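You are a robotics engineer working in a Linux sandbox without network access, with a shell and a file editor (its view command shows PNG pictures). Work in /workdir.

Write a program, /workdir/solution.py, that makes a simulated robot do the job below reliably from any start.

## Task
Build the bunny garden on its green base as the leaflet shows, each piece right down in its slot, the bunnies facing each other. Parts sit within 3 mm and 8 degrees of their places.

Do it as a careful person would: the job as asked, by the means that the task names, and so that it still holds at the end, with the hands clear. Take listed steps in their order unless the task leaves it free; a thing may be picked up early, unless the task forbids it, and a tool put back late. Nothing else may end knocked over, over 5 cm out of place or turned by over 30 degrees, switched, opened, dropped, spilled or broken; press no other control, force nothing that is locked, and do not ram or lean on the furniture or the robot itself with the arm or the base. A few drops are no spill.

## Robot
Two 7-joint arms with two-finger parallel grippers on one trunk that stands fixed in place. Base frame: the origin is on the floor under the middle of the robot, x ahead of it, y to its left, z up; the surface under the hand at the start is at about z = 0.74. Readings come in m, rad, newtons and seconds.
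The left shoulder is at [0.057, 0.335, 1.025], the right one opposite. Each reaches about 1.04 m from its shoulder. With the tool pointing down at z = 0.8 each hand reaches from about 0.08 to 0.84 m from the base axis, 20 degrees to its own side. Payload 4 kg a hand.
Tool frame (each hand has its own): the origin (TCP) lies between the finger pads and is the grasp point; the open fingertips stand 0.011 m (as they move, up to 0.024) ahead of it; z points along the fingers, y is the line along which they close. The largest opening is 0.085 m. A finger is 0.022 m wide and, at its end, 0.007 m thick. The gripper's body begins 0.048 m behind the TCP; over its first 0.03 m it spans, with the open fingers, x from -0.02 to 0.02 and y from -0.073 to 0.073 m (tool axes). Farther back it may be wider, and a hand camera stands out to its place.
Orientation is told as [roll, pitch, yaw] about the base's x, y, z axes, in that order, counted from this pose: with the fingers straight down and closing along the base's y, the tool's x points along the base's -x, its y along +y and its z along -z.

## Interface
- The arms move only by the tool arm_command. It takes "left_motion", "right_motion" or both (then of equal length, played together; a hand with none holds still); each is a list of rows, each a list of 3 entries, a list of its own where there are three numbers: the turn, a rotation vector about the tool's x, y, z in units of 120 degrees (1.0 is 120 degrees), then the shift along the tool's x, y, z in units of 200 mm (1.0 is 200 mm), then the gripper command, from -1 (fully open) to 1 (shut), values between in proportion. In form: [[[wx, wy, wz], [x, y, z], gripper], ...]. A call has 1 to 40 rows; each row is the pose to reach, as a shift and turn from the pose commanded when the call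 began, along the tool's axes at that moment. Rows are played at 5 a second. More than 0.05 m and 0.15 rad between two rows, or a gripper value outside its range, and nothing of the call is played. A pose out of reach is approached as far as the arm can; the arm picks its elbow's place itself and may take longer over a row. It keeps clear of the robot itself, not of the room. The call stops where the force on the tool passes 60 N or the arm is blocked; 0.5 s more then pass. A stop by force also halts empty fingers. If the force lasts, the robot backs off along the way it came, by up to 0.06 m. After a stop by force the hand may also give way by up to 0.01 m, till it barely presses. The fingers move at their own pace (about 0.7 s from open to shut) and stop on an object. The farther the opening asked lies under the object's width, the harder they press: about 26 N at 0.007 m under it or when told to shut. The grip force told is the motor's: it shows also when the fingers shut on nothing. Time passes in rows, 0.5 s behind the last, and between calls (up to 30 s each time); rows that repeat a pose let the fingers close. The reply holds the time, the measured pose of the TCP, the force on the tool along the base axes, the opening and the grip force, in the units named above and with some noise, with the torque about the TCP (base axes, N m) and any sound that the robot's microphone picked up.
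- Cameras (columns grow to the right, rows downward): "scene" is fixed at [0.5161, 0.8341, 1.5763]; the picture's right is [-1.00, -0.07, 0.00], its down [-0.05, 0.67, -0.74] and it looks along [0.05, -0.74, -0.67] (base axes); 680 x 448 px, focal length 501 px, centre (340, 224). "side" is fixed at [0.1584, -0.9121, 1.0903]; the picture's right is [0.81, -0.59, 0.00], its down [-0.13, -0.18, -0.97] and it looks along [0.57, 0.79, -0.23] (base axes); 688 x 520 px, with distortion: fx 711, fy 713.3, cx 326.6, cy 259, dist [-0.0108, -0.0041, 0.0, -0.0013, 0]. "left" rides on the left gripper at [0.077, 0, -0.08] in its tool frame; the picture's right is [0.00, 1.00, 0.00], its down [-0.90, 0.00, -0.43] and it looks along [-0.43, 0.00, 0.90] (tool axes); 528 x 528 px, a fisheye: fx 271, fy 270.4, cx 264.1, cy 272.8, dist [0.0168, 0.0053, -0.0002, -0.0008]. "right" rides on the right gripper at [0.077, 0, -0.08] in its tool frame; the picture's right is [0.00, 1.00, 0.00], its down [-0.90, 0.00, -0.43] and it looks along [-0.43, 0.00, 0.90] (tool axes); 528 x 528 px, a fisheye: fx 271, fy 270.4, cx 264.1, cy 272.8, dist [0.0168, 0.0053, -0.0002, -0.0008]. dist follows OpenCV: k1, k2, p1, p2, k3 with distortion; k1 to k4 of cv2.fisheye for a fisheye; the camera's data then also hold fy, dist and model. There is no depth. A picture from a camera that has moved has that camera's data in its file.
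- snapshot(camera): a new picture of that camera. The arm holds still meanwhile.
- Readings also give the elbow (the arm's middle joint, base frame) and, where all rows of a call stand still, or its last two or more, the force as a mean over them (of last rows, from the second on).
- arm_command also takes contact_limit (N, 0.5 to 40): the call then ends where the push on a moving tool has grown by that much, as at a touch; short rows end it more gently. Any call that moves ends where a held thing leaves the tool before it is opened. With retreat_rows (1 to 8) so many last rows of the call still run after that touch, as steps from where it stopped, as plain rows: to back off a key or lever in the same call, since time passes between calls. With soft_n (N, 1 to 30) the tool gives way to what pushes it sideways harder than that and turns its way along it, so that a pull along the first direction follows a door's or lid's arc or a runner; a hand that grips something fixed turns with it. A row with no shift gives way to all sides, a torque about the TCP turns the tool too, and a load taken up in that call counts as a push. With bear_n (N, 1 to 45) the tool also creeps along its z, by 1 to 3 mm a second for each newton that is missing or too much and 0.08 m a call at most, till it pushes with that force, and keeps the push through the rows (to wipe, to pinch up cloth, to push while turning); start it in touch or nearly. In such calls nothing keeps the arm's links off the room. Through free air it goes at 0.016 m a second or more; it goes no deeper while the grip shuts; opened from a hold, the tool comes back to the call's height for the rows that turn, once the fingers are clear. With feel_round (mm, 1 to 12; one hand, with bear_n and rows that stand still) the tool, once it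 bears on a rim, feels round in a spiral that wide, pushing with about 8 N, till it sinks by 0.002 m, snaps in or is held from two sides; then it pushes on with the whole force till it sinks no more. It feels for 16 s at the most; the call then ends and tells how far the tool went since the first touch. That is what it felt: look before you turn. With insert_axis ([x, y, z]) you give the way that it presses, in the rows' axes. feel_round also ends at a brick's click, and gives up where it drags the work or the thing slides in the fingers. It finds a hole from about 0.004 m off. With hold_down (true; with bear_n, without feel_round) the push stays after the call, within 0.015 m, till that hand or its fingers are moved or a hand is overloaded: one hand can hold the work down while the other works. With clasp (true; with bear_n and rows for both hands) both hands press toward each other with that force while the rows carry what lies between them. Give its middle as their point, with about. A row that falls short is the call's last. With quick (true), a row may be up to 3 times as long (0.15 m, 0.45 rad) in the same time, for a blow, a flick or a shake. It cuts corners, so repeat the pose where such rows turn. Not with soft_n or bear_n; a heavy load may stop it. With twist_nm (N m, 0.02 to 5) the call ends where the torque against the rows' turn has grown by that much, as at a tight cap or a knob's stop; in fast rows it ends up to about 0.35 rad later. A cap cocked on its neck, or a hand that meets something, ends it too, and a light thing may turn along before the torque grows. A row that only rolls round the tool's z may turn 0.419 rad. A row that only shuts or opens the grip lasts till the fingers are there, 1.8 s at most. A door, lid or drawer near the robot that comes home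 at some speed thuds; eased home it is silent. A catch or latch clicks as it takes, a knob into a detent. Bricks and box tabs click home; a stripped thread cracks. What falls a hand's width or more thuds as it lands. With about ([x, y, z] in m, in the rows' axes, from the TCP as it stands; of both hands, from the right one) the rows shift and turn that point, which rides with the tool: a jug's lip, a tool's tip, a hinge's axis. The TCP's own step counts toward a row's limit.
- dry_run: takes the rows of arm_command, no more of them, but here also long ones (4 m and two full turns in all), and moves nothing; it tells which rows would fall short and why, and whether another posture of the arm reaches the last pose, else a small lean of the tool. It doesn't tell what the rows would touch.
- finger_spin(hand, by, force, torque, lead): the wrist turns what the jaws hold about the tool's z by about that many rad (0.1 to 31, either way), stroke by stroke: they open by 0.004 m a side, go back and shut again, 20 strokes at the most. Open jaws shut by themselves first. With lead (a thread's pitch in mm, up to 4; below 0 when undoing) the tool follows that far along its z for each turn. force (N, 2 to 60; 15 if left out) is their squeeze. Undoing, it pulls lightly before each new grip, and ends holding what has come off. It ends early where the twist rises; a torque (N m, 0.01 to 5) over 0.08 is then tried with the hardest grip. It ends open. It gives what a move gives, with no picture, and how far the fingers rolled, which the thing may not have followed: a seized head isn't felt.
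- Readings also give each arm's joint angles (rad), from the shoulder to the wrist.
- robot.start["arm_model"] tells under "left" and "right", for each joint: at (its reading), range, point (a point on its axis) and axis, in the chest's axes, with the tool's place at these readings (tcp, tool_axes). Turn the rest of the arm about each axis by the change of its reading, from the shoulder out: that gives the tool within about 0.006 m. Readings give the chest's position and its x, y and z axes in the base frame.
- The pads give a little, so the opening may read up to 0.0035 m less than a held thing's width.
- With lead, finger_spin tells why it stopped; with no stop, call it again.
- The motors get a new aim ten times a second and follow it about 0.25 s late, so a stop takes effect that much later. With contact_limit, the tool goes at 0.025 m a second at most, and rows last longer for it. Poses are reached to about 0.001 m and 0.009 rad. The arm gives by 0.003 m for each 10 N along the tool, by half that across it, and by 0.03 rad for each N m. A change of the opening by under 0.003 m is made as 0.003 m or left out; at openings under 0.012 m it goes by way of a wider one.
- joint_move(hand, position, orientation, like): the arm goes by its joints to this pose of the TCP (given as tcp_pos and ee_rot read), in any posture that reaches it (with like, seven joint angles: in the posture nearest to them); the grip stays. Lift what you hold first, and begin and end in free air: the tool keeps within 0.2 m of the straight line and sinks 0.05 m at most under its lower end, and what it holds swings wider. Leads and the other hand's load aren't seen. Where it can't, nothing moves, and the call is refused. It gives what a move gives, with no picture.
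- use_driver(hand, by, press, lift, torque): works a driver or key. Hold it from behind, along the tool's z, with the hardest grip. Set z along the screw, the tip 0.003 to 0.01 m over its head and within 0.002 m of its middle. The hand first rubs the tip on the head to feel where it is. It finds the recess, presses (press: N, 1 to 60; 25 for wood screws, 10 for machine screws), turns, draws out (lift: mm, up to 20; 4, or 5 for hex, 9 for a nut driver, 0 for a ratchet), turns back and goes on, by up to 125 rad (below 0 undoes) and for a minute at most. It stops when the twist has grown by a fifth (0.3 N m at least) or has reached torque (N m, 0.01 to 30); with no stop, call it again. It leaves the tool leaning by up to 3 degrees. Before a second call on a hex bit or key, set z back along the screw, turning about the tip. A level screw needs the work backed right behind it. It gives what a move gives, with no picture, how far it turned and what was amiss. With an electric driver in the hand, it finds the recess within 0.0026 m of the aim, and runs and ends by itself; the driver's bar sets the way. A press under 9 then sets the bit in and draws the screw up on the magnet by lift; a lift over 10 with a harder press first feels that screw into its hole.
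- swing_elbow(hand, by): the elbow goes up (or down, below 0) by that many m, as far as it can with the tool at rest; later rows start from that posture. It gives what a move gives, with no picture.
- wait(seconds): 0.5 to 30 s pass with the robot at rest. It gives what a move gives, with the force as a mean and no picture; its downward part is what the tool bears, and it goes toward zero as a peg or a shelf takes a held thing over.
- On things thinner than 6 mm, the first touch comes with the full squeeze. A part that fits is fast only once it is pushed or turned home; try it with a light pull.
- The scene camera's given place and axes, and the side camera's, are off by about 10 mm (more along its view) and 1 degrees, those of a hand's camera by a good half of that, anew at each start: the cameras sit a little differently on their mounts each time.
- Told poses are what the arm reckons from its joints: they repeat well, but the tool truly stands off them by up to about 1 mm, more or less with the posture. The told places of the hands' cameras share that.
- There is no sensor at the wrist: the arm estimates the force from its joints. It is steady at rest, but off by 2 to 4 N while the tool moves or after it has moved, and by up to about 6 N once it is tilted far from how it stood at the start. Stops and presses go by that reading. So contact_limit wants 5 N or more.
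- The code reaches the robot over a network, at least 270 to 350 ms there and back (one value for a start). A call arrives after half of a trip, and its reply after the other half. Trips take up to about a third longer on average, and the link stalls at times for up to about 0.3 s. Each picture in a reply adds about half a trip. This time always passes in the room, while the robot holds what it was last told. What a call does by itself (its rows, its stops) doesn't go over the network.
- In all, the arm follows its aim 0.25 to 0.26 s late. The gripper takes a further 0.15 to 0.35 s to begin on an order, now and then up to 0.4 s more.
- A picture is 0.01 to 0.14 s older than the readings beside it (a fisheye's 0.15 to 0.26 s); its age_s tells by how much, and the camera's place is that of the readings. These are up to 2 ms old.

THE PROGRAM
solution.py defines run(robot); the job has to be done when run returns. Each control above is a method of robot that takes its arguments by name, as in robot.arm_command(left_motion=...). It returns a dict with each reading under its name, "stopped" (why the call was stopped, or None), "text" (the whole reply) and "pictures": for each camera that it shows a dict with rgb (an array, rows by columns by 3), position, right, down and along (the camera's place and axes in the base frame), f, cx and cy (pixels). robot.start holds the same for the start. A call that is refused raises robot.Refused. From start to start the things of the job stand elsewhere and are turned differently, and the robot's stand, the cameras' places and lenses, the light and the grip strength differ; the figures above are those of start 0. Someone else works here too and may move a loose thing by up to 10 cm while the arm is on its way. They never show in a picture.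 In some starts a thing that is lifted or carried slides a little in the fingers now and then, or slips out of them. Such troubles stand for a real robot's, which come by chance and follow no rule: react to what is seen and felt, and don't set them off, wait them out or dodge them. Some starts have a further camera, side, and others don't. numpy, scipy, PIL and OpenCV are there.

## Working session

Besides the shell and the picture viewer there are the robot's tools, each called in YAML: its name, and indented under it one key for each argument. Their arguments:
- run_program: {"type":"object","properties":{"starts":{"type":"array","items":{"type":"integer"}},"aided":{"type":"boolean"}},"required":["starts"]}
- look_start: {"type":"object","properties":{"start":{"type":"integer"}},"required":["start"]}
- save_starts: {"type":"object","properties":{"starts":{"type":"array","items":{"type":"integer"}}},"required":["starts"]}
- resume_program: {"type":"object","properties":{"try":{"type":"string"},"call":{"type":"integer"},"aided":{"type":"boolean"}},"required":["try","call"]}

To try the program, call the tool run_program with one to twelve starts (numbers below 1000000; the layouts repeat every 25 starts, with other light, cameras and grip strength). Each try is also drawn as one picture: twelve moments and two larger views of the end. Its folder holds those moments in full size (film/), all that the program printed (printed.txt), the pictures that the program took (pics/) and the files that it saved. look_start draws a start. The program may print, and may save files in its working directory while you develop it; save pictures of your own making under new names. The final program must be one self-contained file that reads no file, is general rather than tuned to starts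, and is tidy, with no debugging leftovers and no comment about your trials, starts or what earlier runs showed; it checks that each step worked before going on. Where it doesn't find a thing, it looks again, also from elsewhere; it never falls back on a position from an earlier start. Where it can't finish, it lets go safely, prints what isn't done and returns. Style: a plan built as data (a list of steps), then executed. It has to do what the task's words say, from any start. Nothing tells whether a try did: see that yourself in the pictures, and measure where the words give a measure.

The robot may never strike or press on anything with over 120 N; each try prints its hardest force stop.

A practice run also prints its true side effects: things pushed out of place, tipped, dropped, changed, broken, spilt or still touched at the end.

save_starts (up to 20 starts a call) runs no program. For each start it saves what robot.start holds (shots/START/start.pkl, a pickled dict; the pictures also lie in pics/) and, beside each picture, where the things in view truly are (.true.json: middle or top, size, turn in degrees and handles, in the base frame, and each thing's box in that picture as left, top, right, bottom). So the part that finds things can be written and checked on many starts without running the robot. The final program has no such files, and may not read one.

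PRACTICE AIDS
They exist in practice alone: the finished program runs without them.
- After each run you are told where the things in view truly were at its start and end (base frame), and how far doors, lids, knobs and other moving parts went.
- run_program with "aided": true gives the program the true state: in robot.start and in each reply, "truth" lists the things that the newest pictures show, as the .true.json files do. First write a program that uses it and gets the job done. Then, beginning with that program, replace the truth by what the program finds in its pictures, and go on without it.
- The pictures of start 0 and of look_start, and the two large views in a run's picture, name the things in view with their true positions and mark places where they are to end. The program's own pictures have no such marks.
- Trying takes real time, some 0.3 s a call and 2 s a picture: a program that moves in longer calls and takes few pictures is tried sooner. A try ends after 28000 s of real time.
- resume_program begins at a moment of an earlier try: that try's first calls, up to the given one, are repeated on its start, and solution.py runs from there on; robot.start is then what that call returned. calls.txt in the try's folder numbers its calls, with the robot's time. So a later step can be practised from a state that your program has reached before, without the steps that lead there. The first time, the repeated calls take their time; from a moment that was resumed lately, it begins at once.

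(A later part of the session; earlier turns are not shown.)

```bash
cd /workdir && cat src/4_scene.py
```

```text
# ---------------------------------------------------------------- finding things

CELL = 4 * MM
GRID = np.stack(np.meshgrid(np.arange(0.38, 1.08, CELL), np.arange(-0.72, 0.72, CELL), indexing='ij'), axis=-1)
MAIN_COLOUR = {kind: shape.solids[0].colour for kind, shape in SHAPES.items()}
LOOSE, ON_BOARD, LEVEL = belief(6, 12), belief((4, 4, 1), (0.15, 0.15, 3)), belief((3, 3, 0.5), (0.7, 0.7, 5))
DIRECTIONS = Rotation.random(400, 0).apply(Z)
GONE, FOUND, SURE, PLAIN = 0.2, 0.3, 0.5, 0.6


def top_view(shots, height, values, doubt=0.2):
    """A value per pixel, averaged over the shots on a level plane; doubt lowers it where few of them see it."""
    points = np.dstack([GRID, np.full(GRID.shape[:2], height)])
    total = count = 0
    for shot, value in zip(shots, values):
        pixels = shot.project(points)
        seen = look_up(shot.unblocked, pixels)
        total, count = total + seen * look_up(value, pixels), count + seen
    return total / (count + doubt)


def peaks(scores, count, spacing):
    """The cells of the highest scores that lie apart from each other."""
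    rows, columns = np.nonzero((scores == ndimage.maximum_filter(scores, int(spacing / CELL))) & (scores > 0))
    order = np.argsort(-scores[rows, columns])[:count]
    return list(zip(rows[order], columns[order]))


def match_oblong(view, inner, outer, yaws, count):
    """Places and yaws at which the view is high in an inner rectangle and low in the rest of an outer one."""
    cells = np.stack(np.meshgrid(*[np.arange(-62, 63) * CELL / MM] * 2, indexing='ij'), axis=-1)
    scores = []
    for yaw in yaws:
        local = cells @ spin(Z * yaw)[:2, :2]
        within, around = (np.all(np.abs(local - box[:2]) < np.array(box[2:]) / 2, axis=-1) for box in (inner, outer))
        around &= ~within
        kernel = within / within.sum() - around / around.sum()
        scores.append(cv2.filter2D(view, -1, kernel, borderType=cv2.BORDER_CONSTANT))
    best = np.argmax(scores, axis=0)
    return [flat_pose(*GRID[cell], TABLE_Z, yaws[best[cell]]) for cell in peaks(np.max(scores, axis=0), count, 0.15)]


def rough_places(kind, shots, count):
    """Poses at which the colours in the shots suggest a board or the leaflet."""
    values = [shot.likeness(MAIN_COLOUR[kind]) for shot in shots]
    if kind == 'leaflet':
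        view = top_view(shots, TABLE_Z, values)
        return match_oblong(view, (8, 0, 16, 420), (0, 0, 32, 470), np.arange(-40, 41, 2) * DEG, count)
    corners = SHAPES[kind].solids[0].corners
    size = np.ptp(corners, axis=0)[:2] / MM
    view = top_view(shots, TABLE_Z + corners[:, 2].max(), values)
    return match_oblong(view, (0, 0, *size), (0, 0, *size + 24), np.arange(0, 180, 3) * DEG, count)


def fit_fixture(kind, starts, shots, others):
    """Fits of a board or of the leaflet from these starts, the best first."""
    ranked = search(kind, starts, shift_grid(10, 0, 2.5), shots, others, width=3)
    fits = [refine(Thing(kind, start), shots, others, ON_BOARD, spans=(8, 4, 2)) for _, start in ranked]
    return sorted(fits, key=lambda fit: -fit.merit)


def both_ways(poses):
    return [start @ way for start in poses for way in (np.eye(4), HALF_TURN)]


def calibrate(shots):
    """The camera's mount, from views of the base; None if too few of them show it."""
    ways = both_ways(rough_places('base', shots, 1))
    if not ways:
        return None
    guesses = [[search('base', [way], shift_grid(21, 18, 3), [shot], [], width=2.5)[0] for shot in shots] for way in ways]
    best = np.argmax([sum(score for score, _ in row) for row in guesses])
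    mount, level, starts = np.eye(4), ways[best], [start for _, start in guesses[best]]
    posture = np.linalg.inv(belief(0.35, 0.08))

    def as_pose(values):
        return pose(values[:3], spin(values[3:]))

    for attempt in range(3):
        views = []
        for shot, start in zip(shots, starts):
            shot.camera = shot.told @ mount
            fit = refine(Thing('base', start), [shot], [], belief(10, 2), spans=(6, 4, 2, 2) if attempt < 2 else (2, 2))
            if fit.support > 0.4 and fit.length > 700:
                weight = np.linalg.cholesky(np.linalg.inv(np.linalg.inv(fit.information) + posture)).T
                views.append((shot.told, inverse(shot.camera) @ fit.pose, weight))
        if len(views) < 3:
            return None

        def misfit(values):
            seat = level @ as_pose(values[6:])
            parts = [values[:3] / (8 * MM), values[3:6] / DEG, [(seat[2, 3] - TABLE_Z) / (0.3 * MM)], seat[:2, 2] / (0.1 * DEG)]
            for told, seen, weight in views:
                placed = told @ as_pose(values[:6]) @ seen
                parts.append(weight @ np.r_[placed[:3, 3] - seat[:3, 3], spin_of(placed[:3, :3] @ seat[:3, :3].T)])
            return np.concatenate(parts)

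        values = least_squares(misfit, np.zeros(12), x_scale=MM, loss='soft_l1', f_scale=2).x
        mount, level = as_pose(values[:6]), level @ as_pose(values[6:])
        starts = [level] * len(shots)
    for shot in shots:
        shot.camera = shot.told @ mount
    return mount


def error_from(seat_pose, piece):
    """How far a piece is off a seat, and by what angle, taking its symmetry into account."""
    relative = inverse(seat_pose) @ piece.pose
    yaw = yaw_of(relative)
    like = yaw if piece.kind in ROUND else 0 if piece.kind in BUNNIES else np.pi * round(yaw / np.pi)
    return apart(flat_pose(0, 0, 0, like), relative)


def resting_turns(kind):
    """Ways in which a piece may stand or lie, and for each the yaws that look different."""
    half, full = np.arange(0, 180, 15), np.arange(0, 360, 20)
    if kind in ROUND:
        ways = [(Z * 0, [0]), (Y * 90, full)]
    elif kind in BUNNIES:
        ways = [(axis, full) for axis in (Z * 0, X * 103, X * -103, X * 70, X * -70, Y * 100, Y * -95)]
    elif kind == 'roof':
        ways = [(Z * 0, half), (X * 90, full), (Y * 132, full)]
    else:
        ways = [(Z * 0, half), (X * 90, full), (X * 70, full)]
    return [spin(Z * yaw * DEG) @ spin(axis * DEG) for axis, yaws in ways for yaw in yaws]


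def support_height(points, things):
    """The height of the table or the board under each point."""
    heights = np.full(len(points), TABLE_Z)
    for thing in things:
        if thing.kind in BOARDS:
            local = carry(inverse(thing.pose), points)
            for solid in thing.shape.solids:
                over = solid.outside(np.c_[local[:, :2], np.full(len(local), solid.middle[2])]) < -MM
                top = points[:, 2] - local[:, 2] + solid.corners[:, 2].max()
                heights[over] = np.maximum(heights, top)[over]
    return heights


def over_base(point, things):
    return support_height(point[None], [thing for thing in things if thing.kind == 'base'])[0] > TABLE_Z


def depth_in_support(kind, place, things):
    """How far a piece at this pose would be sunk into what is under it."""
    points = carry(place, SHAPES[kind].cloud)
    return (support_height(points, things) - points[:, 2]).max()


def nearest_shots(shots, point, count):
    seeing = [shot for shot in shots if look_up(shot.unblocked, shot.project(point[None]))[0] > 0.5]
    return sorted(seeing, key=lambda shot: np.linalg.norm(shot.camera[:3, 3] - point))[:count]


def table_area(shots):
    """How far inside the table's outline each cell lies."""
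    view = top_view(shots, TABLE_Z, [shot.likeness('table') for shot in shots])
    patches, count = ndimage.label(ndimage.binary_opening(view > 0.6, np.ones((7, 7))))
    sizes = ndimage.sum(patches > 0, patches, range(count + 1))
    cells = np.argwhere(sizes[patches] >= 0.2 * sizes.max())[:, ::-1].astype(np.int32)
    area = cv2.fillConvexPoly(np.zeros(view.shape, np.uint8), cv2.convexHull(cells), 1)
    return ndimage.distance_transform_edt(np.pad(area, 1))[1:-1, 1:-1] * CELL


def colour_spots(kind, shots, things, area, count):
    """Points at which the shots agree on the piece's colour, and that no known thing accounts for."""
    values = [shot.stains(MAIN_COLOUR[kind], things) for shot in shots]
    if kind in BUNNIES:
        values = [np.maximum(value, 0.5 * shot.stains('wood', things)) for shot, value in zip(shots, values)]
    heights = TABLE_Z + np.array([6, 18, 30, 42, 54]) * MM
    blur = 1.2 if kind in ROUND + BUNNIES else 4
    views = [ndimage.gaussian_filter(top_view(shots, height, values, 0.8), blur) for height in heights]
    scores = np.max(views, axis=0)
    scores = (scores - 0.7 * ndimage.uniform_filter(scores, int(20 + 10 * blur))) * (area > 0)
    return [np.r_[GRID[cell], heights[np.argmax(views, axis=0)[cell]]] for cell in peaks(scores, count, 0.04) if scores[cell] > 0.1]


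@lru_cache(maxsize=None)
def aspects(kind):
    """Points on a piece about its middle, their colours, and how fully each shows from each of the directions."""
    shape = SHAPES[kind]
    points = np.random.default_rng(0).choice(shape.cloud, 200, replace=False)
    solids = [shape.solids[index] for index in np.argmin([solid.outside(points) for solid in shape.solids], axis=0)]
    normals = np.array([solid.planes[np.argmax(solid.planes @ np.r_[point, 1]), :3] for solid, point in zip(solids, points)])
    shown = [(cast(way, points, [Thing(kind, np.eye(4))])[0] < MM) * np.maximum(normals @ way, 0) for way in DIRECTIONS]
    return np.float32(points - shape.middle), [solid.colour for solid in solids], np.float32(shown)


def likely_poses(kind, spot, shots, things, count):
    """Poses of any turn, unlike each other, at which a piece near a spot best accounts for the colours in the shots."""
    (points, colours, shown), random = aspects(kind), np.random.default_rng(0)
    (colours, layers), step, size = np.unique(colours, return_inverse=True), SHAPES[kind].radius / 16, 55
    cells, views = spot + step * (np.indices([size] * 3).transpose(1, 2, 3, 0) - size // 2), []
    for shot in shots:
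        open_view = shot.unblocked * (1 - shot.cover([thing for thing in things if thing.kind not in FIXTURES]))
        gains = [shot.unblocked * shot.stains(colour, things) - open_view * (1 - shot.likeness(colour)) for colour in colours]
        views.append((shot.camera[:3, 3] - spot, np.ravel([look_up(gain, shot.project(cells)) for gain in gains])))
    turns, middles = Rotation.random(400, random).as_matrix(), random.normal(0, 4 * step, (400, 3))
    scores = np.full(len(turns), -np.inf)
    for spread in np.geomspace(1, 0.1, 100):
        new_turns = spin(random.normal(0, 0.35 * spread, middles.shape)) @ turns
        new_middles = middles + random.normal(0, 3 * spread * step, middles.shape)
        places = np.clip((points @ new_turns.swapaxes(1, 2) + new_middles[:, None]) / step + size / 2, 0, size - 1)
        index = places.astype(np.int32) @ np.int32([size ** 2, size, 1]) + layers * size ** 3
        new_scores = sum(dot(gain[index], shown[np.argmax(way @ new_turns @ DIRECTIONS.T, axis=1)]) for way, gain in views)
        better = new_scores > scores
        turns[better], middles[better], scores[better] = new_turns[better], new_middles[better], new_scores[better]
    chosen = []
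    for index in np.argsort(-scores):
        place = pose(spot + middles[index] - turns[index] @ SHAPES[kind].middle, turns[index])
        if len(chosen) < count and all(error_from(other, Thing(kind, place))[1] > 15 * DEG for other in chosen):
            chosen.append(place)
    return chosen


def best_fit(kind, starts, shots, others):
    """The best fit of a piece from these starts; one that rests level on its support is preferred."""
    rated = []
    for start in starts:
        fit = refine(Thing(kind, start), shots, others, LOOSE, spans=(5, 3, 2))
        holed = kind in ('carrot', *FLAT) or over_base(fit.pose[:3, 3], others)
        sunk = depth_in_support(kind, fit.pose, others) - SLOT_DEPTH * holed
        rated.append((fit.merit * (1 - 0.5 * ramp(sunk, 1.5 * MM, 5 * MM)), fit))
        up = np.sign(fit.pose[2, 1]) * fit.pose[:3, 1] if kind in FLAT else fit.pose[:3, 2]
        if up[2] > np.cos((8 if kind in FLAT else 12) * DEG) and kind != 'roof':
            level = turned(fit.pose, turn_between(up, Z), Thing(kind, fit.pose).middle if kind in FLAT else fit.pose[:3, 3])
            rise = depth_in_support(kind, level, others)
            rise -= HOLE_DEPTH * (kind == 'carrot' and rise > HOLE_DEPTH / 2)
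            fit = refine(Thing(kind, shifted(level, rise * Z)), shots, others, LEVEL, spans=(4, 3, 2))
            rated.append((fit.merit * 1.1, fit))
    return max(rated, key=lambda entry: entry[0])[1]


def fit_piece(kind, spot, thorough, shots, things):
    """The best fit of a piece whose colour was seen at a spot; a thorough search counts on its lying anyhow."""
    shots, shape = nearest_shots(shots, spot, 4), SHAPES[kind]
    others = [thing for thing in things if np.linalg.norm(thing.middle - spot) < thing.shape.radius + 0.1]
    heart = shape.cloud[shape.solids[0].outside(shape.cloud) < MM].mean(0) if kind in ROUND + BUNNIES else shape.middle
    starts = [pose(spot - rotation @ heart, rotation) for rotation in resting_turns(kind)]
    starts = [shifted(start, depth_in_support(kind, start, others) * Z) for start in starts]
    shifts = shift_grid(9 if kind in ROUND + BUNNIES else 21, 6, 3) - (0, 0, 3 * MM)
    fit = best_fit(kind, [start for _, start in search(kind, starts, shifts, shots[:3], others)[:6]], shots, others)
    for flipping in (False, True):
        if fit.support < PLAIN and thorough and shots:
            middle = carry(fit.pose, shape.middle)
            starts = ([turned(fit.pose, np.pi * axis, middle) for axis in fit.pose[:3, :3].T] if flipping
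                      else likely_poses(kind, spot, shots, things, 16))
            ranked = search(kind, starts, shift_grid(8, 8, 2) if flipping else shift_grid(4, 4, 2), shots, others)
            starts = [refine(Thing(kind, start), shots, others, LOOSE, spans=(8, 6)).pose for _, start in ranked[:6]]
            fit = best_fit(kind, [fit.pose, *starts], shots, others)
    return fit


def find_pieces(kind, count, shots, things, area, slots):
    """Up to so many pieces of a kind that are not among the known things, loose or caught in one of the slots."""
    fits, found = [], []
    searches = [partial(fit_piece, kind, spot, rank <= count)
                for rank, spot in enumerate(colour_spots(kind, shots, things, area, count + 3))]
    for look_for in searches + [partial(fit_caught, Thing(kind, slot), 45) for slot in slots]:
        if sum(fit.support > SURE and fit.length > 100 for fit in fits) < count or kind in FLAT:
            fits.append(look_for(shots, things))
    for fit in sorted(fits, key=lambda fit: -fit.merit):
        piece = Thing(kind, fit.pose)
        if fit.support > FOUND and fit.length > 100 and not any(overlap(piece, other) for other in things + found):
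            found += [] if is_phantom(piece, shots, things) else [piece]
    return found[:count]


def is_phantom(piece, shots, things):
    """Whether what looks like a bunny's plinth is the dark floor of an empty pocket."""
    if piece.kind not in BUNNIES or tilt_of(piece.pose) > 25 * DEG or not over_base(piece.pose[:3, 3], things):
        return False
    rings = np.array([carry(piece.pose, np.insert(oblong(0, 0, 44 + more, 28 + more, 6), 2, 11, axis=1) * MM) for more in (-6, 12)])
    lights = [look_up(shot.image, shot.project(rings)).max(-1) for shot in nearest_shots(shots, piece.middle, 4) or shots]
    return np.mean([inner < 0.7 * outer for inner, outer in lights]) > 0.5


def overlap(piece, other):
    """Whether a piece would take up much the same room as another thing."""
    if other.kind in FIXTURES or np.linalg.norm(piece.middle - other.middle) > piece.shape.radius + other.shape.radius:
        return False
    points = carry(inverse(other.pose) @ piece.pose, piece.shape.cloud)
    return np.mean(np.min([solid.outside(points) for solid in other.shape.solids], axis=0) < MM) > 0.25


def fit_in_slot(piece, shots, others):
    """Fits a piece whose foot is in a slot, where it may lean or stand too high."""
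    turn = (2, 3, 2) if piece.kind == 'roof' else (4, 2, 1.5) if piece.kind in FLAT else (3, 3, 3)
    prior = belief((0.8, 0.8, 1.5), turn, piece.pose[:3, :3], piece.pose[:3, 3] - piece.middle)
    return refine(piece, shots, others, prior, spans=(5, 3, 2))


def fit_caught(piece, along, shots, things):
    """Fits a piece that is caught askew or too high in a slot, and up to so many millimetres along it."""
    shots, (x, y, z) = nearest_shots(shots, piece.middle, 4), piece.pose[:3, :3].T
    others = [thing for thing in things if np.linalg.norm(thing.middle - piece.middle) < thing.shape.radius + 0.1]
    leans, pitches = ((-10, 0, 10), range(-15, 16, 5)) if piece.kind in FLAT else ((-12, -6, 0, 6, 12),) * 2
    starts = [turned(piece.pose, (lean * x + pitch * y) * DEG, piece.pose[:3, 3] + 5 * MM * z) for lean, pitch in product(leans, pitches)]
    shifts = np.array([a * x + b * z for a, b in product(range(-along, along + 1, 3), range(2, 11, 2))]) * MM
    fits = [refine(Thing(piece.kind, start), shots, others, belief(2, 4), spans=(4, 3, 2))
            for _, start in search(piece.kind, starts, shifts, shots[:3], others)[:2]]
    return max(fits, key=lambda fit: fit.merit)


def fit_placed(piece, shots, others):
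    """Fits a piece that should be right down in its slot, but may not be."""
    firm = fit_in_slot(piece, shots, others)
    caught = fit_caught(piece, 3, shots, others) if firm.support < 0.7 and firm.length > 100 else firm
    return caught if caught.merit > firm.merit + 0.08 else firm


def fit_in_hand(load, shots, things):
    """Fits a piece that the first shot's hand holds; it can only have slid along the pads and turned between them."""
    tool, others = shots[0].tool, things + [shots[0].hand]
    held, tcp, (x, y, z) = Thing(load.kind, tool @ load.pose), tool[:3, 3], tool[:3, :3].T
    stiff, frame = 1.5 if load.kind in ROUND else 0.7, (tool[:3, :3], tcp - held.middle)
    firm = refine(held, shots, others, belief((1, 0.5, 1), (stiff, 1.5, stiff), *frame), spans=(4, 3, 2))
    if firm.support > 0.7 or firm.length < 100:
        return firm
    shifts = np.array([(a - 9 * x[2]) * x + (b - 9 * z[2]) * z for a, b in product(np.arange(-18, 18.1, 1.5), repeat=2)]) * MM
    starts = [turned(held.pose, y * angle * DEG, tcp) for angle in range(-40, 41, 4)]
    fits = [refine(Thing(load.kind, start), shots, others, belief((2.5, 0.5, 2.5), (stiff, 4, stiff), *frame), spans=(4, 3, 2))
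            for _, start in search(load.kind, starts, shifts, shots, others)[:3]]

    def rating(fit):
        distance, angle = apart(inverse(fit.pose) @ tool, inverse(held.pose) @ tool)
        return fit.merit - 0.1 / len(shots) * (fit is not firm) - 0.005 * distance / MM - 0.003 * angle / DEG

    return max([firm] + [fit for fit in fits if fit.support > FOUND], key=rating)


COUNTS = {kind: 4 if kind in ('fence', 'carrot') else 1 for kind in SHAPES}


class Scene:
    """What is known of the things on the table; seats are the kinds and poses of the places on the base."""

    def __init__(self, seats):
        self.seats, self.things, self.area, self.held = seats, [], None, None

    def all(self, *kinds):
        return [thing for thing in self.things if thing.kind in kinds]

    def one(self, kind):
        return next(iter(self.all(kind)), None)

    @property
    def pieces(self):
        return [thing for thing in self.things if thing.kind not in FIXTURES]

    def lacking(self, kind):
        return COUNTS[kind] - len(self.all(kind)) - (kind == self.held)

    def slots(self):
        boards = [(board, RACK_SLOTS if board.kind == 'rack' else self.seats) for board in self.all('rack', 'base')]
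        return [(kind, board.pose @ slot) for board, slots in boards for kind, slot in slots]

    def slot_under(self, piece, within=4 * MM):
        """The slot in which a piece stands, turned the way the piece is."""
        for kind, slot in sorted(self.slots(), key=lambda entry: entry[0] != piece.kind):
            if (kind == piece.kind or kind in FLAT and piece.kind in FLAT) and apart(slot, piece.pose)[0] < within:
                return slot @ flat_pose(0, 0, 0, np.pi * round(yaw_of(inverse(slot) @ piece.pose) / np.pi))
        return None

    def move_board(self, board, place):
        """Moves a board together with what is on it."""
        for piece in self.pieces:
            if support_height(piece.pose[None, :3, 3], [board])[0] > TABLE_Z:
                piece.pose = place @ inverse(board.pose) @ piece.pose
        board.pose = place

    def align(self, board, shots, hiders):
        """Refits a board, and sets each shot right by it; tells whether the shots show it."""
        others, level = self.things + hiders, flat_pose(*board.pose[:2, 3], TABLE_Z, yaw_of(board.pose))
        fit = refine(board, shots, others, belief((3, 3, 0.3), (0.1, 0.1, 1.5)), spans=(7, 4), anchor=level)
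        log('   board', round(fit.support, 2), int(fit.length), np.round((fit.pose - board.pose)[:3, 3] / MM, 1))  # DEV
        if fit.support < GONE:
            return False
        self.move_board(board, fit.pose)
        for shot in shots:
            fit = refine(board, [shot], others, belief(0.8, 0.15, pivot=shot.camera[:3, 3] - board.middle), spans=(4, 2))
            log('     shot', round(fit.support, 2), int(fit.length), np.round((fit.pose - board.pose)[:3, 3] / MM, 1))  # DEV
            shot.move(board.pose @ inverse(fit.pose))
        return True

    def doubted(self, shot, hiders):
        """The things that a shot should show clearly, but doesn't."""
        near = [thing for thing in self.things
                if 0.12 < np.linalg.norm(thing.middle - shot.camera[:3, 3]) < 0.32 and thing.kind != 'leaflet']
        fits = [refine(thing, [shot], self.things + hiders, belief(1.2, 0.5 if thing.kind in FIXTURES else 3), spans=(4, 2))
                for thing in near]
        log('   doubt', [(t.kind, round(f.support, 2), int(f.length)) for t, f in zip(near, fits) if f.support < 0.3 and f.length > 60])  # DEV
        return [thing for thing, fit in zip(near, fits) if fit.support < GONE and fit.length > 3500 * thing.shape.radius]

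    def update(self, shots):
        """Refits what the shots show, forgets what is gone, and looks for all that is lacking."""
        if self.area is None:
            self.area = table_area(shots)
        for board in self.all(*BOARDS):
            fit = fit_fixture(board.kind, [board.pose], shots, [thing for thing in self.things if thing is not board])[0]
            if fit.length > 1500 and fit.support < FOUND:
                self.things.remove(board)
            elif fit.length > 1500 and np.any(np.array(apart(fit.pose, board.pose)) > (1.5 * MM, DEG)):
                self.move_board(board, fit.pose)
        self.find_fixtures(shots)
        for piece in self.pieces:
            self.refit(piece, nearest_shots(shots, piece.middle, 4))
        self.fill_slots(shots)
        for kind in sorted(MAIN_COLOUR, key=lambda kind: -SHAPES[kind].radius):
            if kind not in FIXTURES and self.lacking(kind) > 0:
                slots = [slot for owner, slot in self.slots() if kind in FLAT and owner in (kind, 'fence')
                         and all(apart(slot, piece.pose)[0] > 4 * MM for piece in self.pieces)]
                self.things += find_pieces(kind, self.lacking(kind), shots, self.things, self.area, slots)

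    def refit(self, piece, shots):
        others, slot = [thing for thing in self.things if thing is not piece], self.slot_under(piece)
        if len(shots) < 2 or all(np.linalg.norm(shot.camera[:3, 3] - piece.middle) > 0.36 for shot in shots):
            return
        fit = best_fit(piece.kind, [piece.pose], shots, others)
        if slot is not None:
            slotted = fit_placed(Thing(piece.kind, slot), shots, others)
            fit = slotted if slotted.support > 0.8 * fit.support else fit
            if fit.support > FOUND and piece.kind not in BUNNIES and apart(slot, piece.pose)[0] < apart(slot, fit.pose)[0] < 4.5 * MM:
                fit.pose[:3, 3] = (fit.pose + piece.pose)[:3, 3] / 2
        log('   refit', piece.kind, round(fit.support, 2), int(fit.length), np.round((fit.pose - piece.pose)[:3, 3] / MM, 1))  # DEV
        if fit.length > 5000 * piece.shape.radius:
            piece.pose = fit.pose
            if fit.support < FOUND or is_phantom(piece, shots, others):
                self.things.remove(piece)

    def find_fixtures(self, shots):
        for kind in ('base', 'leaflet', 'rack', 'tray'):
            if self.lacking(kind):
                starts = [start for start in rough_places(kind, shots, 3)
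                          if all(apart(start, thing.pose)[0] > 0.12 for thing in self.all(*FIXTURES))]
                fits = fit_fixture(kind, both_ways(starts) if kind in ('base', 'rack') else starts, shots, self.things)
                found = [Thing(kind, fit.pose) for fit in fits if fit.support > FOUND and fit.length > 1000]
                if kind == 'rack' and any(self.lacking(flat) for flat in FLAT):
                    found.sort(key=lambda rack: -self.filling(rack, shots))
                self.things += found[:1]

    def filling(self, rack, shots):
        pieces = [Thing(kind, rack.pose @ slot) for kind, slot in RACK_SLOTS]
        return sum(refine(piece, nearest_shots(shots, piece.middle, 3), [rack, *pieces], belief(1, 2), spans=(3,)).support
                   for piece in pieces)

    def fill_slots(self, shots):
        guesses = [Thing(kind, slot) for kind, slot in self.slots() if self.lacking(kind)]
        guesses = [guess for guess in guesses if not is_phantom(guess, shots, self.things)
                   and all(np.linalg.norm(guess.middle - piece.middle) > 12 * MM for piece in self.all(guess.kind))]
        for hiding in (guesses, []):
            for guess in guesses:
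                if self.lacking(guess.kind) and guess not in self.things:
                    fit = fit_in_slot(guess, nearest_shots(shots, guess.middle, 4), self.things + hiding)
                    if FOUND < fit.support < SURE and guess.kind in FLAT and not hiding:
                        caught = fit_caught(guess, 45, shots, self.things)
                        loose = fit_piece(guess.kind, guess.middle, True, shots, self.things)
                        fit = max(fit, caught, loose, key=lambda option: option.merit + 0.1 * (option is fit))
                    if fit.support > (SURE if hiding else FOUND) and fit.length > 5000 * guess.shape.radius:
                        guess.pose = fit.pose
                        self.things.append(guess)
```

```bash
cd /workdir && cat dev/lg.sh dev/ev.sh; cat dev/b_drop.py; cat dev/m.py; ls runs | tail -12
```

```text
#!/bin/bash
# lg.sh run from to [extra grep -v pattern]
cut -c1-${W:-210} /workdir/runs/$1/log.txt | grep -v "joints allow" | awk -v a=$2 -v b=$3 '$1>=a && $1<=b' | grep -v "${4:-zzzz}"
#!/bin/bash
for r in "$@"; do echo "== $r"; grep "DROPPED\|GIVEUP\|MISHAP\|HANDOVER\|Error" /workdir/runs/$r/log.txt | grep -v "was dropped" | sed 's/HANDOVER.*/HANDOVER/;s/ gap 0.0//;s/MISHAP/!/;s/ \[.*\] from/ from/' | cut -c1-130 | uniq -f2 -c | awk '{n=$1; $1=""; $3=""; printf "%s%s;", $0, (n>1?" x"n:"")} END{print ""}' | tr -s ' '; done
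"""b_drop.py [-p] [-k kind] runs.. : re-finds (and plans for) each dropped piece from the look after the drop"""
exec(open('/workdir/dev/m.py').read())
import re
def events(run):
    out=[]
    for l in open(f'/workdir/runs/{run}/log.txt'):
        m=re.search(r'MISHAP .* the (.*) (was dropped|slipped out)',l)
        if m: out.append((int(l.split()[0]),m.group(1)))
    return out
def builder_at(M,c,area):
    b=Builder.__new__(Builder); b.plan=make_plan(); b.scene=Scene([(s.kind,s.seat) for s in b.plan]); b.scene.things=things_of(M[c]); b.scene.area=area; b.moves=Counter(); b.errands=[]
    return b
def area_of(M): return table_area([shot_of(M[c]) for c in list(M)[:14]])
def case(M,call,kind,area):
    cs=[c for c in M if c>call][:4]; b=builder_at(M,cs[0],area); shots=[shot_of(M[c]) for c in cs]
    tr={tuple(t[1]):t for c in cs for t in true_things(M[c]['truth']) if t[0]==kind}
    tr=[t for t in tr.values() if all(np.linalg.norm(t[1]-p.middle)>0.006 for p in b.scene.all(kind))]
    return b,shots,tr
if __name__=='__main__':
  args=sys.argv[1:]; only=args[args.index('-k')+1] if '-k' in args else ''
  for run in [a for a in args if a[0]=='0']:
    M=metas(run); area=area_of(M)
    for call,kind in events(run):
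        if only not in kind or not [c for c in M if c>call]: continue
        b,shots,tr=case(M,call,kind,area); old=list(b.scene.things); t0=time.process_time(); b.scene.update(shots); dt=time.process_time()-t0
        new=[p for p in b.scene.all(kind) if p not in old]; txt=''
        for p in new:
            f=refine(p,shots,b.scene.things,belief(.3,.3),spans=(2,)); e=min([np.linalg.norm(t[1]-p.middle)/MM for t in tr],default=-1)
            txt+=' found t%.0f s%.2f e%.0f'%(tilt_of(p.pose)/DEG,f.support,e)+(' BAD' if e>3.5 else '')
        where=[(next((x.kind for x in b.scene.all('base','rack','tray') if support_height(t[1][None],[x])[0]>TABLE_Z),'table'),round((t[1][2]-TABLE_Z)/MM),int(t[3])) for t in tr]
        pickle.dump(([(t.kind,t.pose) for t in b.scene.things],area,[b.scene.things.index(p) for p in new]),open(f'/tmp/case_{run}_{call}.pkl','wb'))
        print(run[:3]+run[9:],call,kind,where,txt or 'NONE','%.0fs'%dt,flush=True)
exec(open('/workdir/dev/env.py').read())
from PIL import Image
def metas(run):
    out={}
    with open(f'/workdir/runs/{run}/meta.pkl','rb') as f:
        while True:
            try: m=pickle.load(f)
            except Exception: break
            m['run']=run; out[m['call']]=m
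    fs=sorted((f for f in glob.glob(f'/workdir/runs/{run}/pics/*.png') if not os.path.basename(f).startswith('000')),key=lambda f:int(os.path.basename(f).split('_')[0]))
    for m,f in zip(out.values(),fs[len(fs)-len(out):] if len(fs)>len(out) else fs): m['file']=f
    return out
def shot_of(m):
    p=dict(m['lens']); f=m['file']
    p['rgb']=np.array(Image.open(f).convert('RGB')); s=Shot(p,m['tool'],m['gap'],m['mount']); s.side=m['side']; return s
def things_of(m): return [Thing(k,p) for k,p in m['things']]
def held_of(m): return m['load'] and Thing(m['load'][0],m['tool']@m['load'][1])
020_start36
020_start39
020_start45
020_start49
021_start25
021_start27
021_start28
021_start29
021_start30
021_start31
021_start32
021_start34
```

```bash
cd /workdir && W=230 dev/lg.sh 021_start34 275 345 "shot\|board\|doubt \[\]" | head -70; cat src/6_arms.py; sed -n 274,293p src/7_job.py
```

```text
 277   567    ~ short right [ 2.6 -0.8  7. ] 0.8 [0.281, 1.168, 0.168, 0.728, -0.316, 1.025, 0.63] [ 1.02 -0.4 ] 0.689
 277   567    grip 29.1 [ 2.4 -1.1  6.1]
 279   571    ~ short right [-2.7  0.8 -8. ] 0.8 [0.269, 1.131, 0.152, 0.74, -0.314, 1.073, 0.649] [ 1.07 -0.41] 0.687
 279   571 MISHAP beige bunny the fingers did not get hold of the beige bunny
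 288   585    refit carrot 0.68 402 [ 0.2 -0.4 -0.2]
 288   585    refit carrot 0.85 178 [ 0.2 -0.4  0. ]
 288   585    refit carrot 0.76 303 [ 0.2 -0.1  0. ]
 288   585    refit carrot 0.83 208 [ 0.2  0.  -0.1]
 288   585    refit door 0.56 38 [ 0.2 -0.1 -0.1]
 288   585    refit window 0.41 49 [-0.1  0.   0.1]
 288   585    refit roof 0.59 391 [ 0.1  0.4 -0.3]
 288   585    refit green tree 0.64 654 [ 0.  -0.   0.3]
 288   585    refit pink tree 0.52 1089 [ 0.1 -0.   0.1]
 288   585    refit egg 0.81 95 [ 0.  -0.1  0. ]
 288   585    refit black bunny 0.71 339 [ 0.1 -0.2  0. ]
 288   585    refit beige bunny 0.69 623 [ 4.4 -2.7 -0.3]
 288   585 scene lacks {} seated XXXXXXX.........
 288   585 PICK beige bunny right cost 9.0 w44 tip [ 0. -2.  9.] lean 30 | pick 4.5 at [ 0.797 -0.118  0.74 ] tilt 0 open 56 back q [ 0.6 -0.9] r 0.635 | drop 2.7 q [0.7 1.7] r 0.516
 292   600    seen 0.64 226 [-0.7 -0.4  0.1] [-0.2 -0.2  0.3] | vs truth [-0.6 -0.4  0.1] y1 t0/0
 295   607    grip 44.0 [-0.1  0.3  0.6]
 296   608 DROP beige bunny 2.7 at [ 0.625 -0.002  0.75 ] tilt 0 open 53 back
 298   613    view (array([0.04, 0.16, 0.12]), array([ 1.5, -0.2]), 45)
 301   618    held 0.73 349 [-0.5  0.5 -0.1] [-0.1 -3.7 -0.1] | vs truth [-0.  -0.7  0.6] y-0 t4/3
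 304   623    held 0.68 328 [-0.4  0.5  0.4] [-0.3 -0.  -0.1] | vs truth [-0.  -0.7 -0.2] y0 t4/3
 304   623    at [ 0.3 -0.3 22.8] [-3.8 -0.4 -0. ] h 21.8..23.9 rise 6.8
 305   626      settle [0.4 0.4 0.7]
 308   628    held 0.62 283 [-0.4  0.7  0.6] [-0.4  0.  -0.1] | vs truth [-0.1 -0.3 -0.5] y0 t0/1
 308   628    at [0.5 0.3 5.9] [-0.3  0.1 -0.1] h 5.8..6.0 rise 6.1
 312   635    loose | vs truth [-0.5 -0.7 -0.4] y0 t0/0
 317   649    PRESS [-0.1 -0.2  1. ] 172 39.7
 323   655    placed 0.57 210 [-0.1 -0.4  0.4] 0.3 | vs truth [-0.4  0.4  0.9] y-0 t0/0
 324   659      parked left [-0.255  0.206  0.152  1.682 -0.035  1.255  0.412]
 325   683      parked right [ 0.147  0.23   0.66   1.688 -0.152  1.272  0.545]
 325   683 PICK fence left cost 0.0 w6 tip [-1.  0. 31.] lean 8 | pick 0.0 at [0.574 0.398 0.741] tilt 0 open 18 back q [0.9 1.1] r 0.523 | drop 0.0 q [0.9 1.1] r 0.523
 329   691    seen 0.78 178 [0.1 1.1 0.1] [0.1 0.2 0.1] | vs truth [-0.8  0.4 -0.4] y-0 t0/0
 332   697    grip 6.1 [ 0.  -0.1  0.2]
 333   699 HANDOVER [0.515 0.097 0.925] [-52.   0.  44.] [-0.02 -0.63 -0.77] [-0.19  0.57 -0.8 ] [ 0.9 -1.6] [ 1.1 -1.3]
 336   711    held 0.65 197 [-0.2  0.2 -0.5] [-0.   0.   0.2] | vs truth [ 0.6 -0.9  0.4] y-2 t32/32
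 340   720    seen 0.63 137 [-0.1 -0.1  0.1] [-0.   0.4  0. ] | vs truth [-0.2 -1.4  1. ] y-2 t32/32
 343   726    grip 6.1 [ 0.1 -0.4  0.2]


# ---------------------------------------------------------------- the arms

TOUCH, GUARD = 6.0, 10.0
HOME_POSTURE = [-0.4, 0.1, 0.0, 1.8, 0.0, 1.25, 0.35]


class Mishap(Exception):
    """Something did not go as planned."""


class Doubt(Mishap):
    """A thing is not seen where it is thought to be."""


class Arm:
    """One arm with its gripper and camera; aim is the pose last commanded, load a thing in the tool frame."""

    def __init__(self, robot, side):
        self.robot, self.side, self.reading = robot, side, robot.start
        self.aim, self.opening = self.tool, OPEN
        self.tool_in_camera = inverse(told_camera(robot.start['pictures'][side])) @ self.tool
        self.mount, self.load, self.width = np.eye(4), None, 0.0
        self.home = leaning_tool((0.42, 0.47 * SIDES[side], 1.03), 0, 0)

    @property
    def tool(self):
        rotation = Rotation.from_euler('xyz', self.reading[f'{self.side}_ee_rot']).as_matrix()
        return pose(self.reading[f'{self.side}_tcp_pos'], rotation @ np.diag([-1.0, 1, -1]))

    @property
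    def gap(self):
        return self.reading[f'{self.side}_finger_gap']

    @property
    def joints(self):
        return np.array(self.reading[f'{self.side}_joint angles'])

    @property
    def grasp(self):
        return Grasp(inverse(self.load.pose), self.width, 0)

    @property
    def held(self):
        """The load, if any, as a list of things in the base frame."""
        return [Thing(self.load.kind, self.tool @ self.load.pose)] if self.load else []

    def rows(self, poses):
        steps = [inverse(self.aim) @ tool for tool in poses]
        grip = float(np.clip(1 - 2 * self.opening / OPEN, -1, 1))
        return {f'{self.side}_motion': [[(spin_of(step[:3, :3]) / (120 * DEG)).tolist(), (step[:3, 3] / 0.2).tolist(), grip]
                                        for step in steps]}

    def command(self, control, **arguments):
        try:
            self.reading = control(**arguments)
        except self.robot.Refused as refusal:
            raise Mishap(f'the robot refused a move: {refusal}') from refusal
        if self.load and (abs(self.gap - self.width) > 4 * MM or 'left the tool' in (self.reading['stopped'] or '')):
            load, self.load, self.aim = self.load, None, self.tool
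            self.grip(SHUT)
            self.load, self.width = load if self.gap > 1.5 * MM else None, self.gap
            raise Mishap(f'the {load.kind} {"turned in" if self.load else "slipped out of"} the fingers')

    def play(self, poses, **options):
        """Moves through the poses, and tells whether the last was reached."""
        poses = [step for ends in zip([self.aim, *poses], poses) for step in sampled(partial(blend, *ends), 0.048, 0.145)]
        for first in range(0, len(poses), 40):
            part = poses[first:first + 40]
            self.command(self.robot.arm_command, **self.rows(part), **options)
            distance, angle = apart(self.tool, part[-1])
            if self.reading['stopped'] or distance > 5 * MM or angle > 3 * DEG:
                self.aim = self.tool
                return False
            self.aim = part[-1]
        return True

    def aim_for(self, target):
        """The pose to command so that the measured pose comes to the target."""
        return target @ inverse(self.tool) @ self.aim

    def line(self, target, step=0.012, **options):
        start, end = self.aim, self.aim_for(target)
        return self.play(sampled(lambda share: within_reach(self.side, blend(start, end, share), 0.733), step, 0.07), **options)

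    def settle(self, target, points):
        """Comes to a near pose from above, anew till these points in the tool frame stand where they should."""
        for _ in range(4):
            end = self.aim_for(target)
            above = turned(shifted(end, 3 * MM * Z), DEG * Z, end[:3, 3])
            if not self.play(sampled(partial(blend, self.aim, above), 0.008, 0.07) + [end, end]):
                raise Mishap('a hand met something on its way down')
            errors = carry(self.tool, points) - carry(target, points)
            log('     settle', np.round(np.abs(errors).max(0) / MM, 1))  # DEV
            if np.hypot(errors[:, 0], errors[:, 1]).max() < 0.65 * MM:
                break

    def rise(self):
        if lowest_point(self.aim, self.load) < TRAVEL_Z - 3 * MM:
            self.line(raised(self.side, self.tool, self.load), 0.022)

    def unwind(self):
        """Goes home by the joints, into the posture that the planning counts on."""
        log('UNWIND', self.side, self.joints)  # DEV
        if self.tool[2, 3] < 0.95:
            self.line(within_reach(self.side, shifted(self.tool, (0.98 - self.tool[2, 3]) * Z)), 0.022)
        self.command(self.robot.joint_move, hand=self.side, position=self.home[:3, 3].tolist(), orientation=[0, 0, np.pi],
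                     like=HOME_POSTURE)
        self.aim = self.tool

    def way_to(self, target):
        end = raised(self.side, target, self.load)
        return sampled(crossing(self.side, self.aim, end, self.load), 0.045, 0.14) + [end]

    def can_travel(self, target):
        with suppress(self.robot.Refused):
            return 'fall short' not in self.robot.dry_run(**self.rows(self.way_to(target)[-40:]))['text']
        return False

    def travel(self, target, opening=None):
        """Goes up and across to over the target; by way of home if the arm falls short or its wrist bends backward."""
        self.rise()
        self.opening = self.opening if opening is None else opening
        if not (self.play(self.way_to(target)) or self.play(self.way_to(target))) or self.joints[5] < -0.7:
            self.play(self.way_to(self.home))
            self.unwind()
            if not self.play(self.way_to(target)):
                raise Mishap('an arm could not go its way')

    def carry_over(self, target, things, extra=0.0):
        """Takes the load to over the target, no higher than the things on the way ask for."""
        way = low_way(self.side, self.aim, target, self.load, things, extra)
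        if not self.play(sampled(partial(blend, self.aim, way[0]), 0.02, 0.07) + way[1:]):
            self.travel(target)

    def lower(self, target):
        """Comes down among the things, feeling for any touch."""
        if not (self.line(target, 0.005, contact_limit=GUARD) or self.line(target, 0.005, contact_limit=TOUCH)):
            raise Mishap('a hand met something on its way down')

    def grip(self, opening):
        self.opening = opening
        self.play([self.aim] * 2)

    def park(self):
        if apart(self.aim, self.home)[0] > 0.02:
            self.travel(self.home)
            log('     parked', self.side, self.joints)  # DEV
            if np.abs(self.joints - HOME_POSTURE).max() > 0.8:
                self.unwind()

    def look(self):
        picture = self.robot.snapshot(camera=self.side)['pictures'][self.side]
        return Shot(picture, told_camera(picture) @ self.tool_in_camera, self.gap, self.mount)
        taker.park()
        giver.travel(place @ held.tool)
        self.see_load([giver.look()])
        if self.has_slid(held):
            return
        piece, = giver.held
        tool = piece.pose @ grasp.tool
        pick = Contact(piece.pose, tool, grasp.width + 2 * HANDOVER_MARGIN, -tool[:3, 2], 0)
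        try:
            taker.travel(shifted(tool, 3 * STAND_OFF * pick.away), pick.opening)
            taker.lower(shifted(tool, STAND_OFF * pick.away))
            self.close_in(taker, Transfer(taker.side, piece, grasp, pick), belief(1.5, 2), [giver.look().hand])
        except Mishap:
            taker.line(shifted(taker.tool, 2 * STAND_OFF * pick.away))
            raise
        taker.load, taker.width, giver.load, self.arm = Thing(step.kind, inverse(grasp.tool)), grasp.width, None, taker
        giver.grip(held.width + 2 * HANDOVER_MARGIN)
        giver.line(giver.tool @ pose(-2 * STAND_OFF * Z))
        giver.park()
```

```bash
cd /workdir && dev/ev.sh 021_start34; grep -n "PICK\|DROP" runs/021_start34/log.txt | cut -c1-170 | sed -n 14,26p; cat runs/021_start34/printed.txt | head -20; cat dev/tail.py | head -80
```

```text
== 021_start34
 261 ! beige bunny the beige bunny slipped out of the fingers; 279 ! beige bunny the fingers did not get hold of the beige bunny; 333 HANDOVER x6; 406 ! back left fence the fence keeps sliding in the fingers; 535 ! right fence the fence is not where it was; 554 ! right fence the fingers did not get hold of the fence x11; 807 ! carrot 3 the carrot slipped out of the fingers;
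196: 222   448 DROP black bunny 2.1 at [0.65  0.116 0.75 ] tilt 0 open 53 back
219: 251   509 PICK beige bunny right cost 2.5 w44 tip [0. 1. 5.] lean 8 | pick 0.0 at [ 0.754 -0.148  0.749] tilt 0 open 56 back q [ 1.2 -0.7] r 0.689 | drop 2.1 q [1.  
223: 259   525 DROP beige bunny 2.1 at [ 0.625 -0.002  0.75 ] tilt 0 open 53 back
237: 270   542 PICK beige bunny right cost 17.0 w37 tip [-1.  1. 23.] lean 15 | pick 3.0 at [ 0.793 -0.115  0.74 ] tilt 0 open 49 back q [ 1.  -0.4] r 0.691 | drop 5.5 q 
257: 288   585 PICK beige bunny right cost 9.0 w44 tip [ 0. -2.  9.] lean 30 | pick 4.5 at [ 0.797 -0.118  0.74 ] tilt 0 open 56 back q [ 0.6 -0.9] r 0.635 | drop 2.7 q [
261: 296   608 DROP beige bunny 2.7 at [ 0.625 -0.002  0.75 ] tilt 0 open 53 back
284: 325   683 PICK fence left cost 0.0 w6 tip [-1.  0. 31.] lean 8 | pick 0.0 at [0.574 0.398 0.741] tilt 0 open 18 back q [0.9 1.1] r 0.523 | drop 0.0 q [0.9 1.1] r 0.5
350: 450   976 PICK fence left cost 7.8 w6 tip [18.  0. 39.] lean 23 | pick 0.0 at [0.618 0.4   0.742] tilt 0 open 18 back q [1.2 0.9] r 0.576 | drop 6.9 q [ 1.5 -1.7] r 
354: 458  1023 DROP back left fence 6.9 at [0.754 0.121 0.751] tilt 4 open 12 back
376: 478  1065 PICK fence left cost 2.0 w6 tip [16.  0. 39.] lean 30 | pick 0.2 at [0.662 0.403 0.742] tilt 1 open 19 back q [ 1.2 -1.2] r 0.645 | drop 0.9 q [ 1.2 -1.7] 
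380: 486  1080 DROP back right fence 0.9 at [0.754 0.011 0.75 ] tilt 0 open 15 back
401: 504  1118 PICK fence left cost 0.9 w6 tip [-37.   0.  29.] lean 8 | pick 0.0 at [0.706 0.405 0.741] tilt 0 open 18 back q [1.2 1.6] r 0.666 | drop 0.4 q [ 0.9 -0.6] 
405: 512  1136 DROP left fence 0.4 at [0.691 0.182 0.75 ] tilt 0 open 15 back
beige bunny: the beige bunny slipped out of the fingers
beige bunny: the fingers did not get hold of the beige bunny
back left fence: the fence keeps sliding in the fingers
right fence: the fence is not where it was
right fence: the fingers did not get hold of the fence
right fence: the fingers did not get hold of the fence
right fence: the fingers did not get hold of the fence
right fence: the fingers did not get hold of the fence
right fence: the fingers did not get hold of the fence
right fence: the fingers did not get hold of the fence
right fence: the fingers did not get hold of the fence
right fence: the fingers did not get hold of the fence
right fence: the fingers did not get hold of the fence
right fence: the fingers did not get hold of the fence
right fence: the fingers did not get hold of the fence
carrot 3: the carrot slipped out of the fingers
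Not done: right fence


# ================= development only
import pickle, time, os
LOG, NOW, TRUTH, METAS, CALLS = [None], [0.0], [[]], [], [0]
NAMES = {'garden base':'base','picket fence':'fence','hutch door wall':'door','hutch window wall':'window','hutch roof':'roof','green tree half':'green tree','pink tree half':'pink tree','wooden carrot':'carrot','black garden bunny':'black bunny','beige garden bunny':'beige bunny'}
np.set_printoptions(precision=3, suppress=True, linewidth=200)
def log(*a):
    if LOG[0]: LOG[0].write('%4d %5.0f ' % (CALLS[0], NOW[0]) + ' '.join(map(str, a)).replace('np.float64', '').replace('np.float32', '') + '\n'); LOG[0].flush()
def start_log(robot):
    LOG[0] = open('log.txt', 'w'); meta = open('meta.pkl', 'wb')
    command, snapshot = robot.arm_command, robot.snapshot
    for side in SIDES:
        if side not in robot.start.setdefault('pictures', {}):
            r = snapshot(camera=side); robot.start['pictures'][side] = r['pictures'][side]
            robot.start.update({k: v for k, v in r.items() if k.startswith(side)})
    def arm_command(**k):
        r = command(**k); NOW[0] = r['t']; CALLS[0] += 1
        extra = [l for l in r['text'].split('\n') if l and not l.startswith(('t:', 'left_', 'right_', 'chest', 'truth', 'left joints allow', 'right joints allow'))]
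        side = 'left' if 'left_motion' in k else 'right'
        if extra and (not r['stopped'] or 'force on the tool changed' not in r['stopped']): log('   ~', side, str(extra)[:260])
        elif extra: log('   ~ touch', r[side + '_contact_force'])
        return r
    def snap(**k):
        r = snapshot(**k); TRUTH[0] = r.get('truth') or []; CALLS[0] += 1
        return r
    robot.arm_command, robot.snapshot = arm_command, snap
    look, play = Arm.look, Arm.play
    def looked(self):
        s = look(self); b = BUILDER[0]
        pickle.dump(dict(call=CALLS[0], side=self.side, lens={k: v for k, v in s.lens.items() if k != 'rgb'}, tool=s.tool, gap=self.gap, mount=self.mount,
                         load=self.load and (self.load.kind, self.load.pose), truth=TRUTH[0], things=[(t.kind, t.pose) for t in b.scene.things], q=self.reading[self.side + '_joint angles']), meta); meta.flush()
        return s
    def played(self, poses, **k):
        ok = play(self, poses, **k)
        if not ok and 'contact_limit' not in k: log('   ~ short', self.side, np.round((self.tool - poses[-1])[:3, 3] / MM, 1), round(apart(self.tool, poses[-1])[1] / DEG, 1), self.reading[self.side + '_joint angles'], np.round(wrist_angles(self.side, poses[-1]), 2), round(reach_of(self.side, poses[-1]), 3))
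        return ok
    Arm.look, Arm.play = looked, played
    init = Builder.__init__
    def inited(self, *a): BUILDER[0] = self; init(self, *a)
    Builder.__init__ = inited
BUILDER = [None]
def true_things(truth):
    out = []
    for t in (truth.get('things', []) if isinstance(truth, dict) else truth):
        if t.get('name') in NAMES: out.append((NAMES[t['name']], np.array(t['centre']), t['yaw'], t.get('tilt', 0)))
    return out
def versus(kind, place):
    m = Thing(kind, place).middle; c = [t for t in true_things(TRUTH[0]) if t[0] == kind]
    if not c: return ''
    t = min(c, key=lambda t: np.linalg.norm(t[1] - m)); per = 360 if kind in BUNNIES + ('base',) else 180
    return '| vs truth %s y%.0f t%.0f/%d' % (np.round((m - t[1]) / MM, 1), 0 if kind in ROUND else (yaw_of(place) / DEG - t[2] + per / 2) % per - per / 2, tilt_of(place) / DEG, t[3])
def in_hand(arm, shot, fit):
    p = inverse(shot.tool) @ fit.pose
    return '%s %s' % (np.round((p - arm.load.pose)[:3, 3] / MM, 1), np.round(spin_of(p[:3, :3] @ arm.load.pose[:3, :3].T) / DEG, 1))
def describe(x):
    if isinstance(x, Transfer):
        d = x.drop or x.pick; g = x.grasp.tool; tip = g[:3, 3] + fingertip(x.grasp.width) * g[:3, 2]
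        return '%s cost %.1f w%.0f tip %s lean %.0f | pick %s q %s r %.3f | drop %.1f q %s r %.3f' % (x.side, x.cost, x.grasp.width / MM, np.round(tip / MM), np.arccos(-g[2, 2]) / DEG, describe(x.pick), np.round(wrist_angles(x.side, x.pick.tool), 1), reach_of(x.side, x.pick.tool), d.cost, np.round(wrist_angles(x.side, d.tool), 1), reach_of(x.side, d.tool))
    return '%.1f at %s tilt %.0f open %.0f %s' % (x.cost, np.round(x.place[:3, 3], 3), tilt_of(x.place) / DEG, x.opening / MM, 'up' if x.away is Z else 'back')
def log_scene(b):
    log('scene lacks', {k: b.scene.lacking(k) for k in COUNTS if b.scene.lacking(k)}, 'seated', ''.join('X' if b.seated(s) else '.' for s in b.plan))
```

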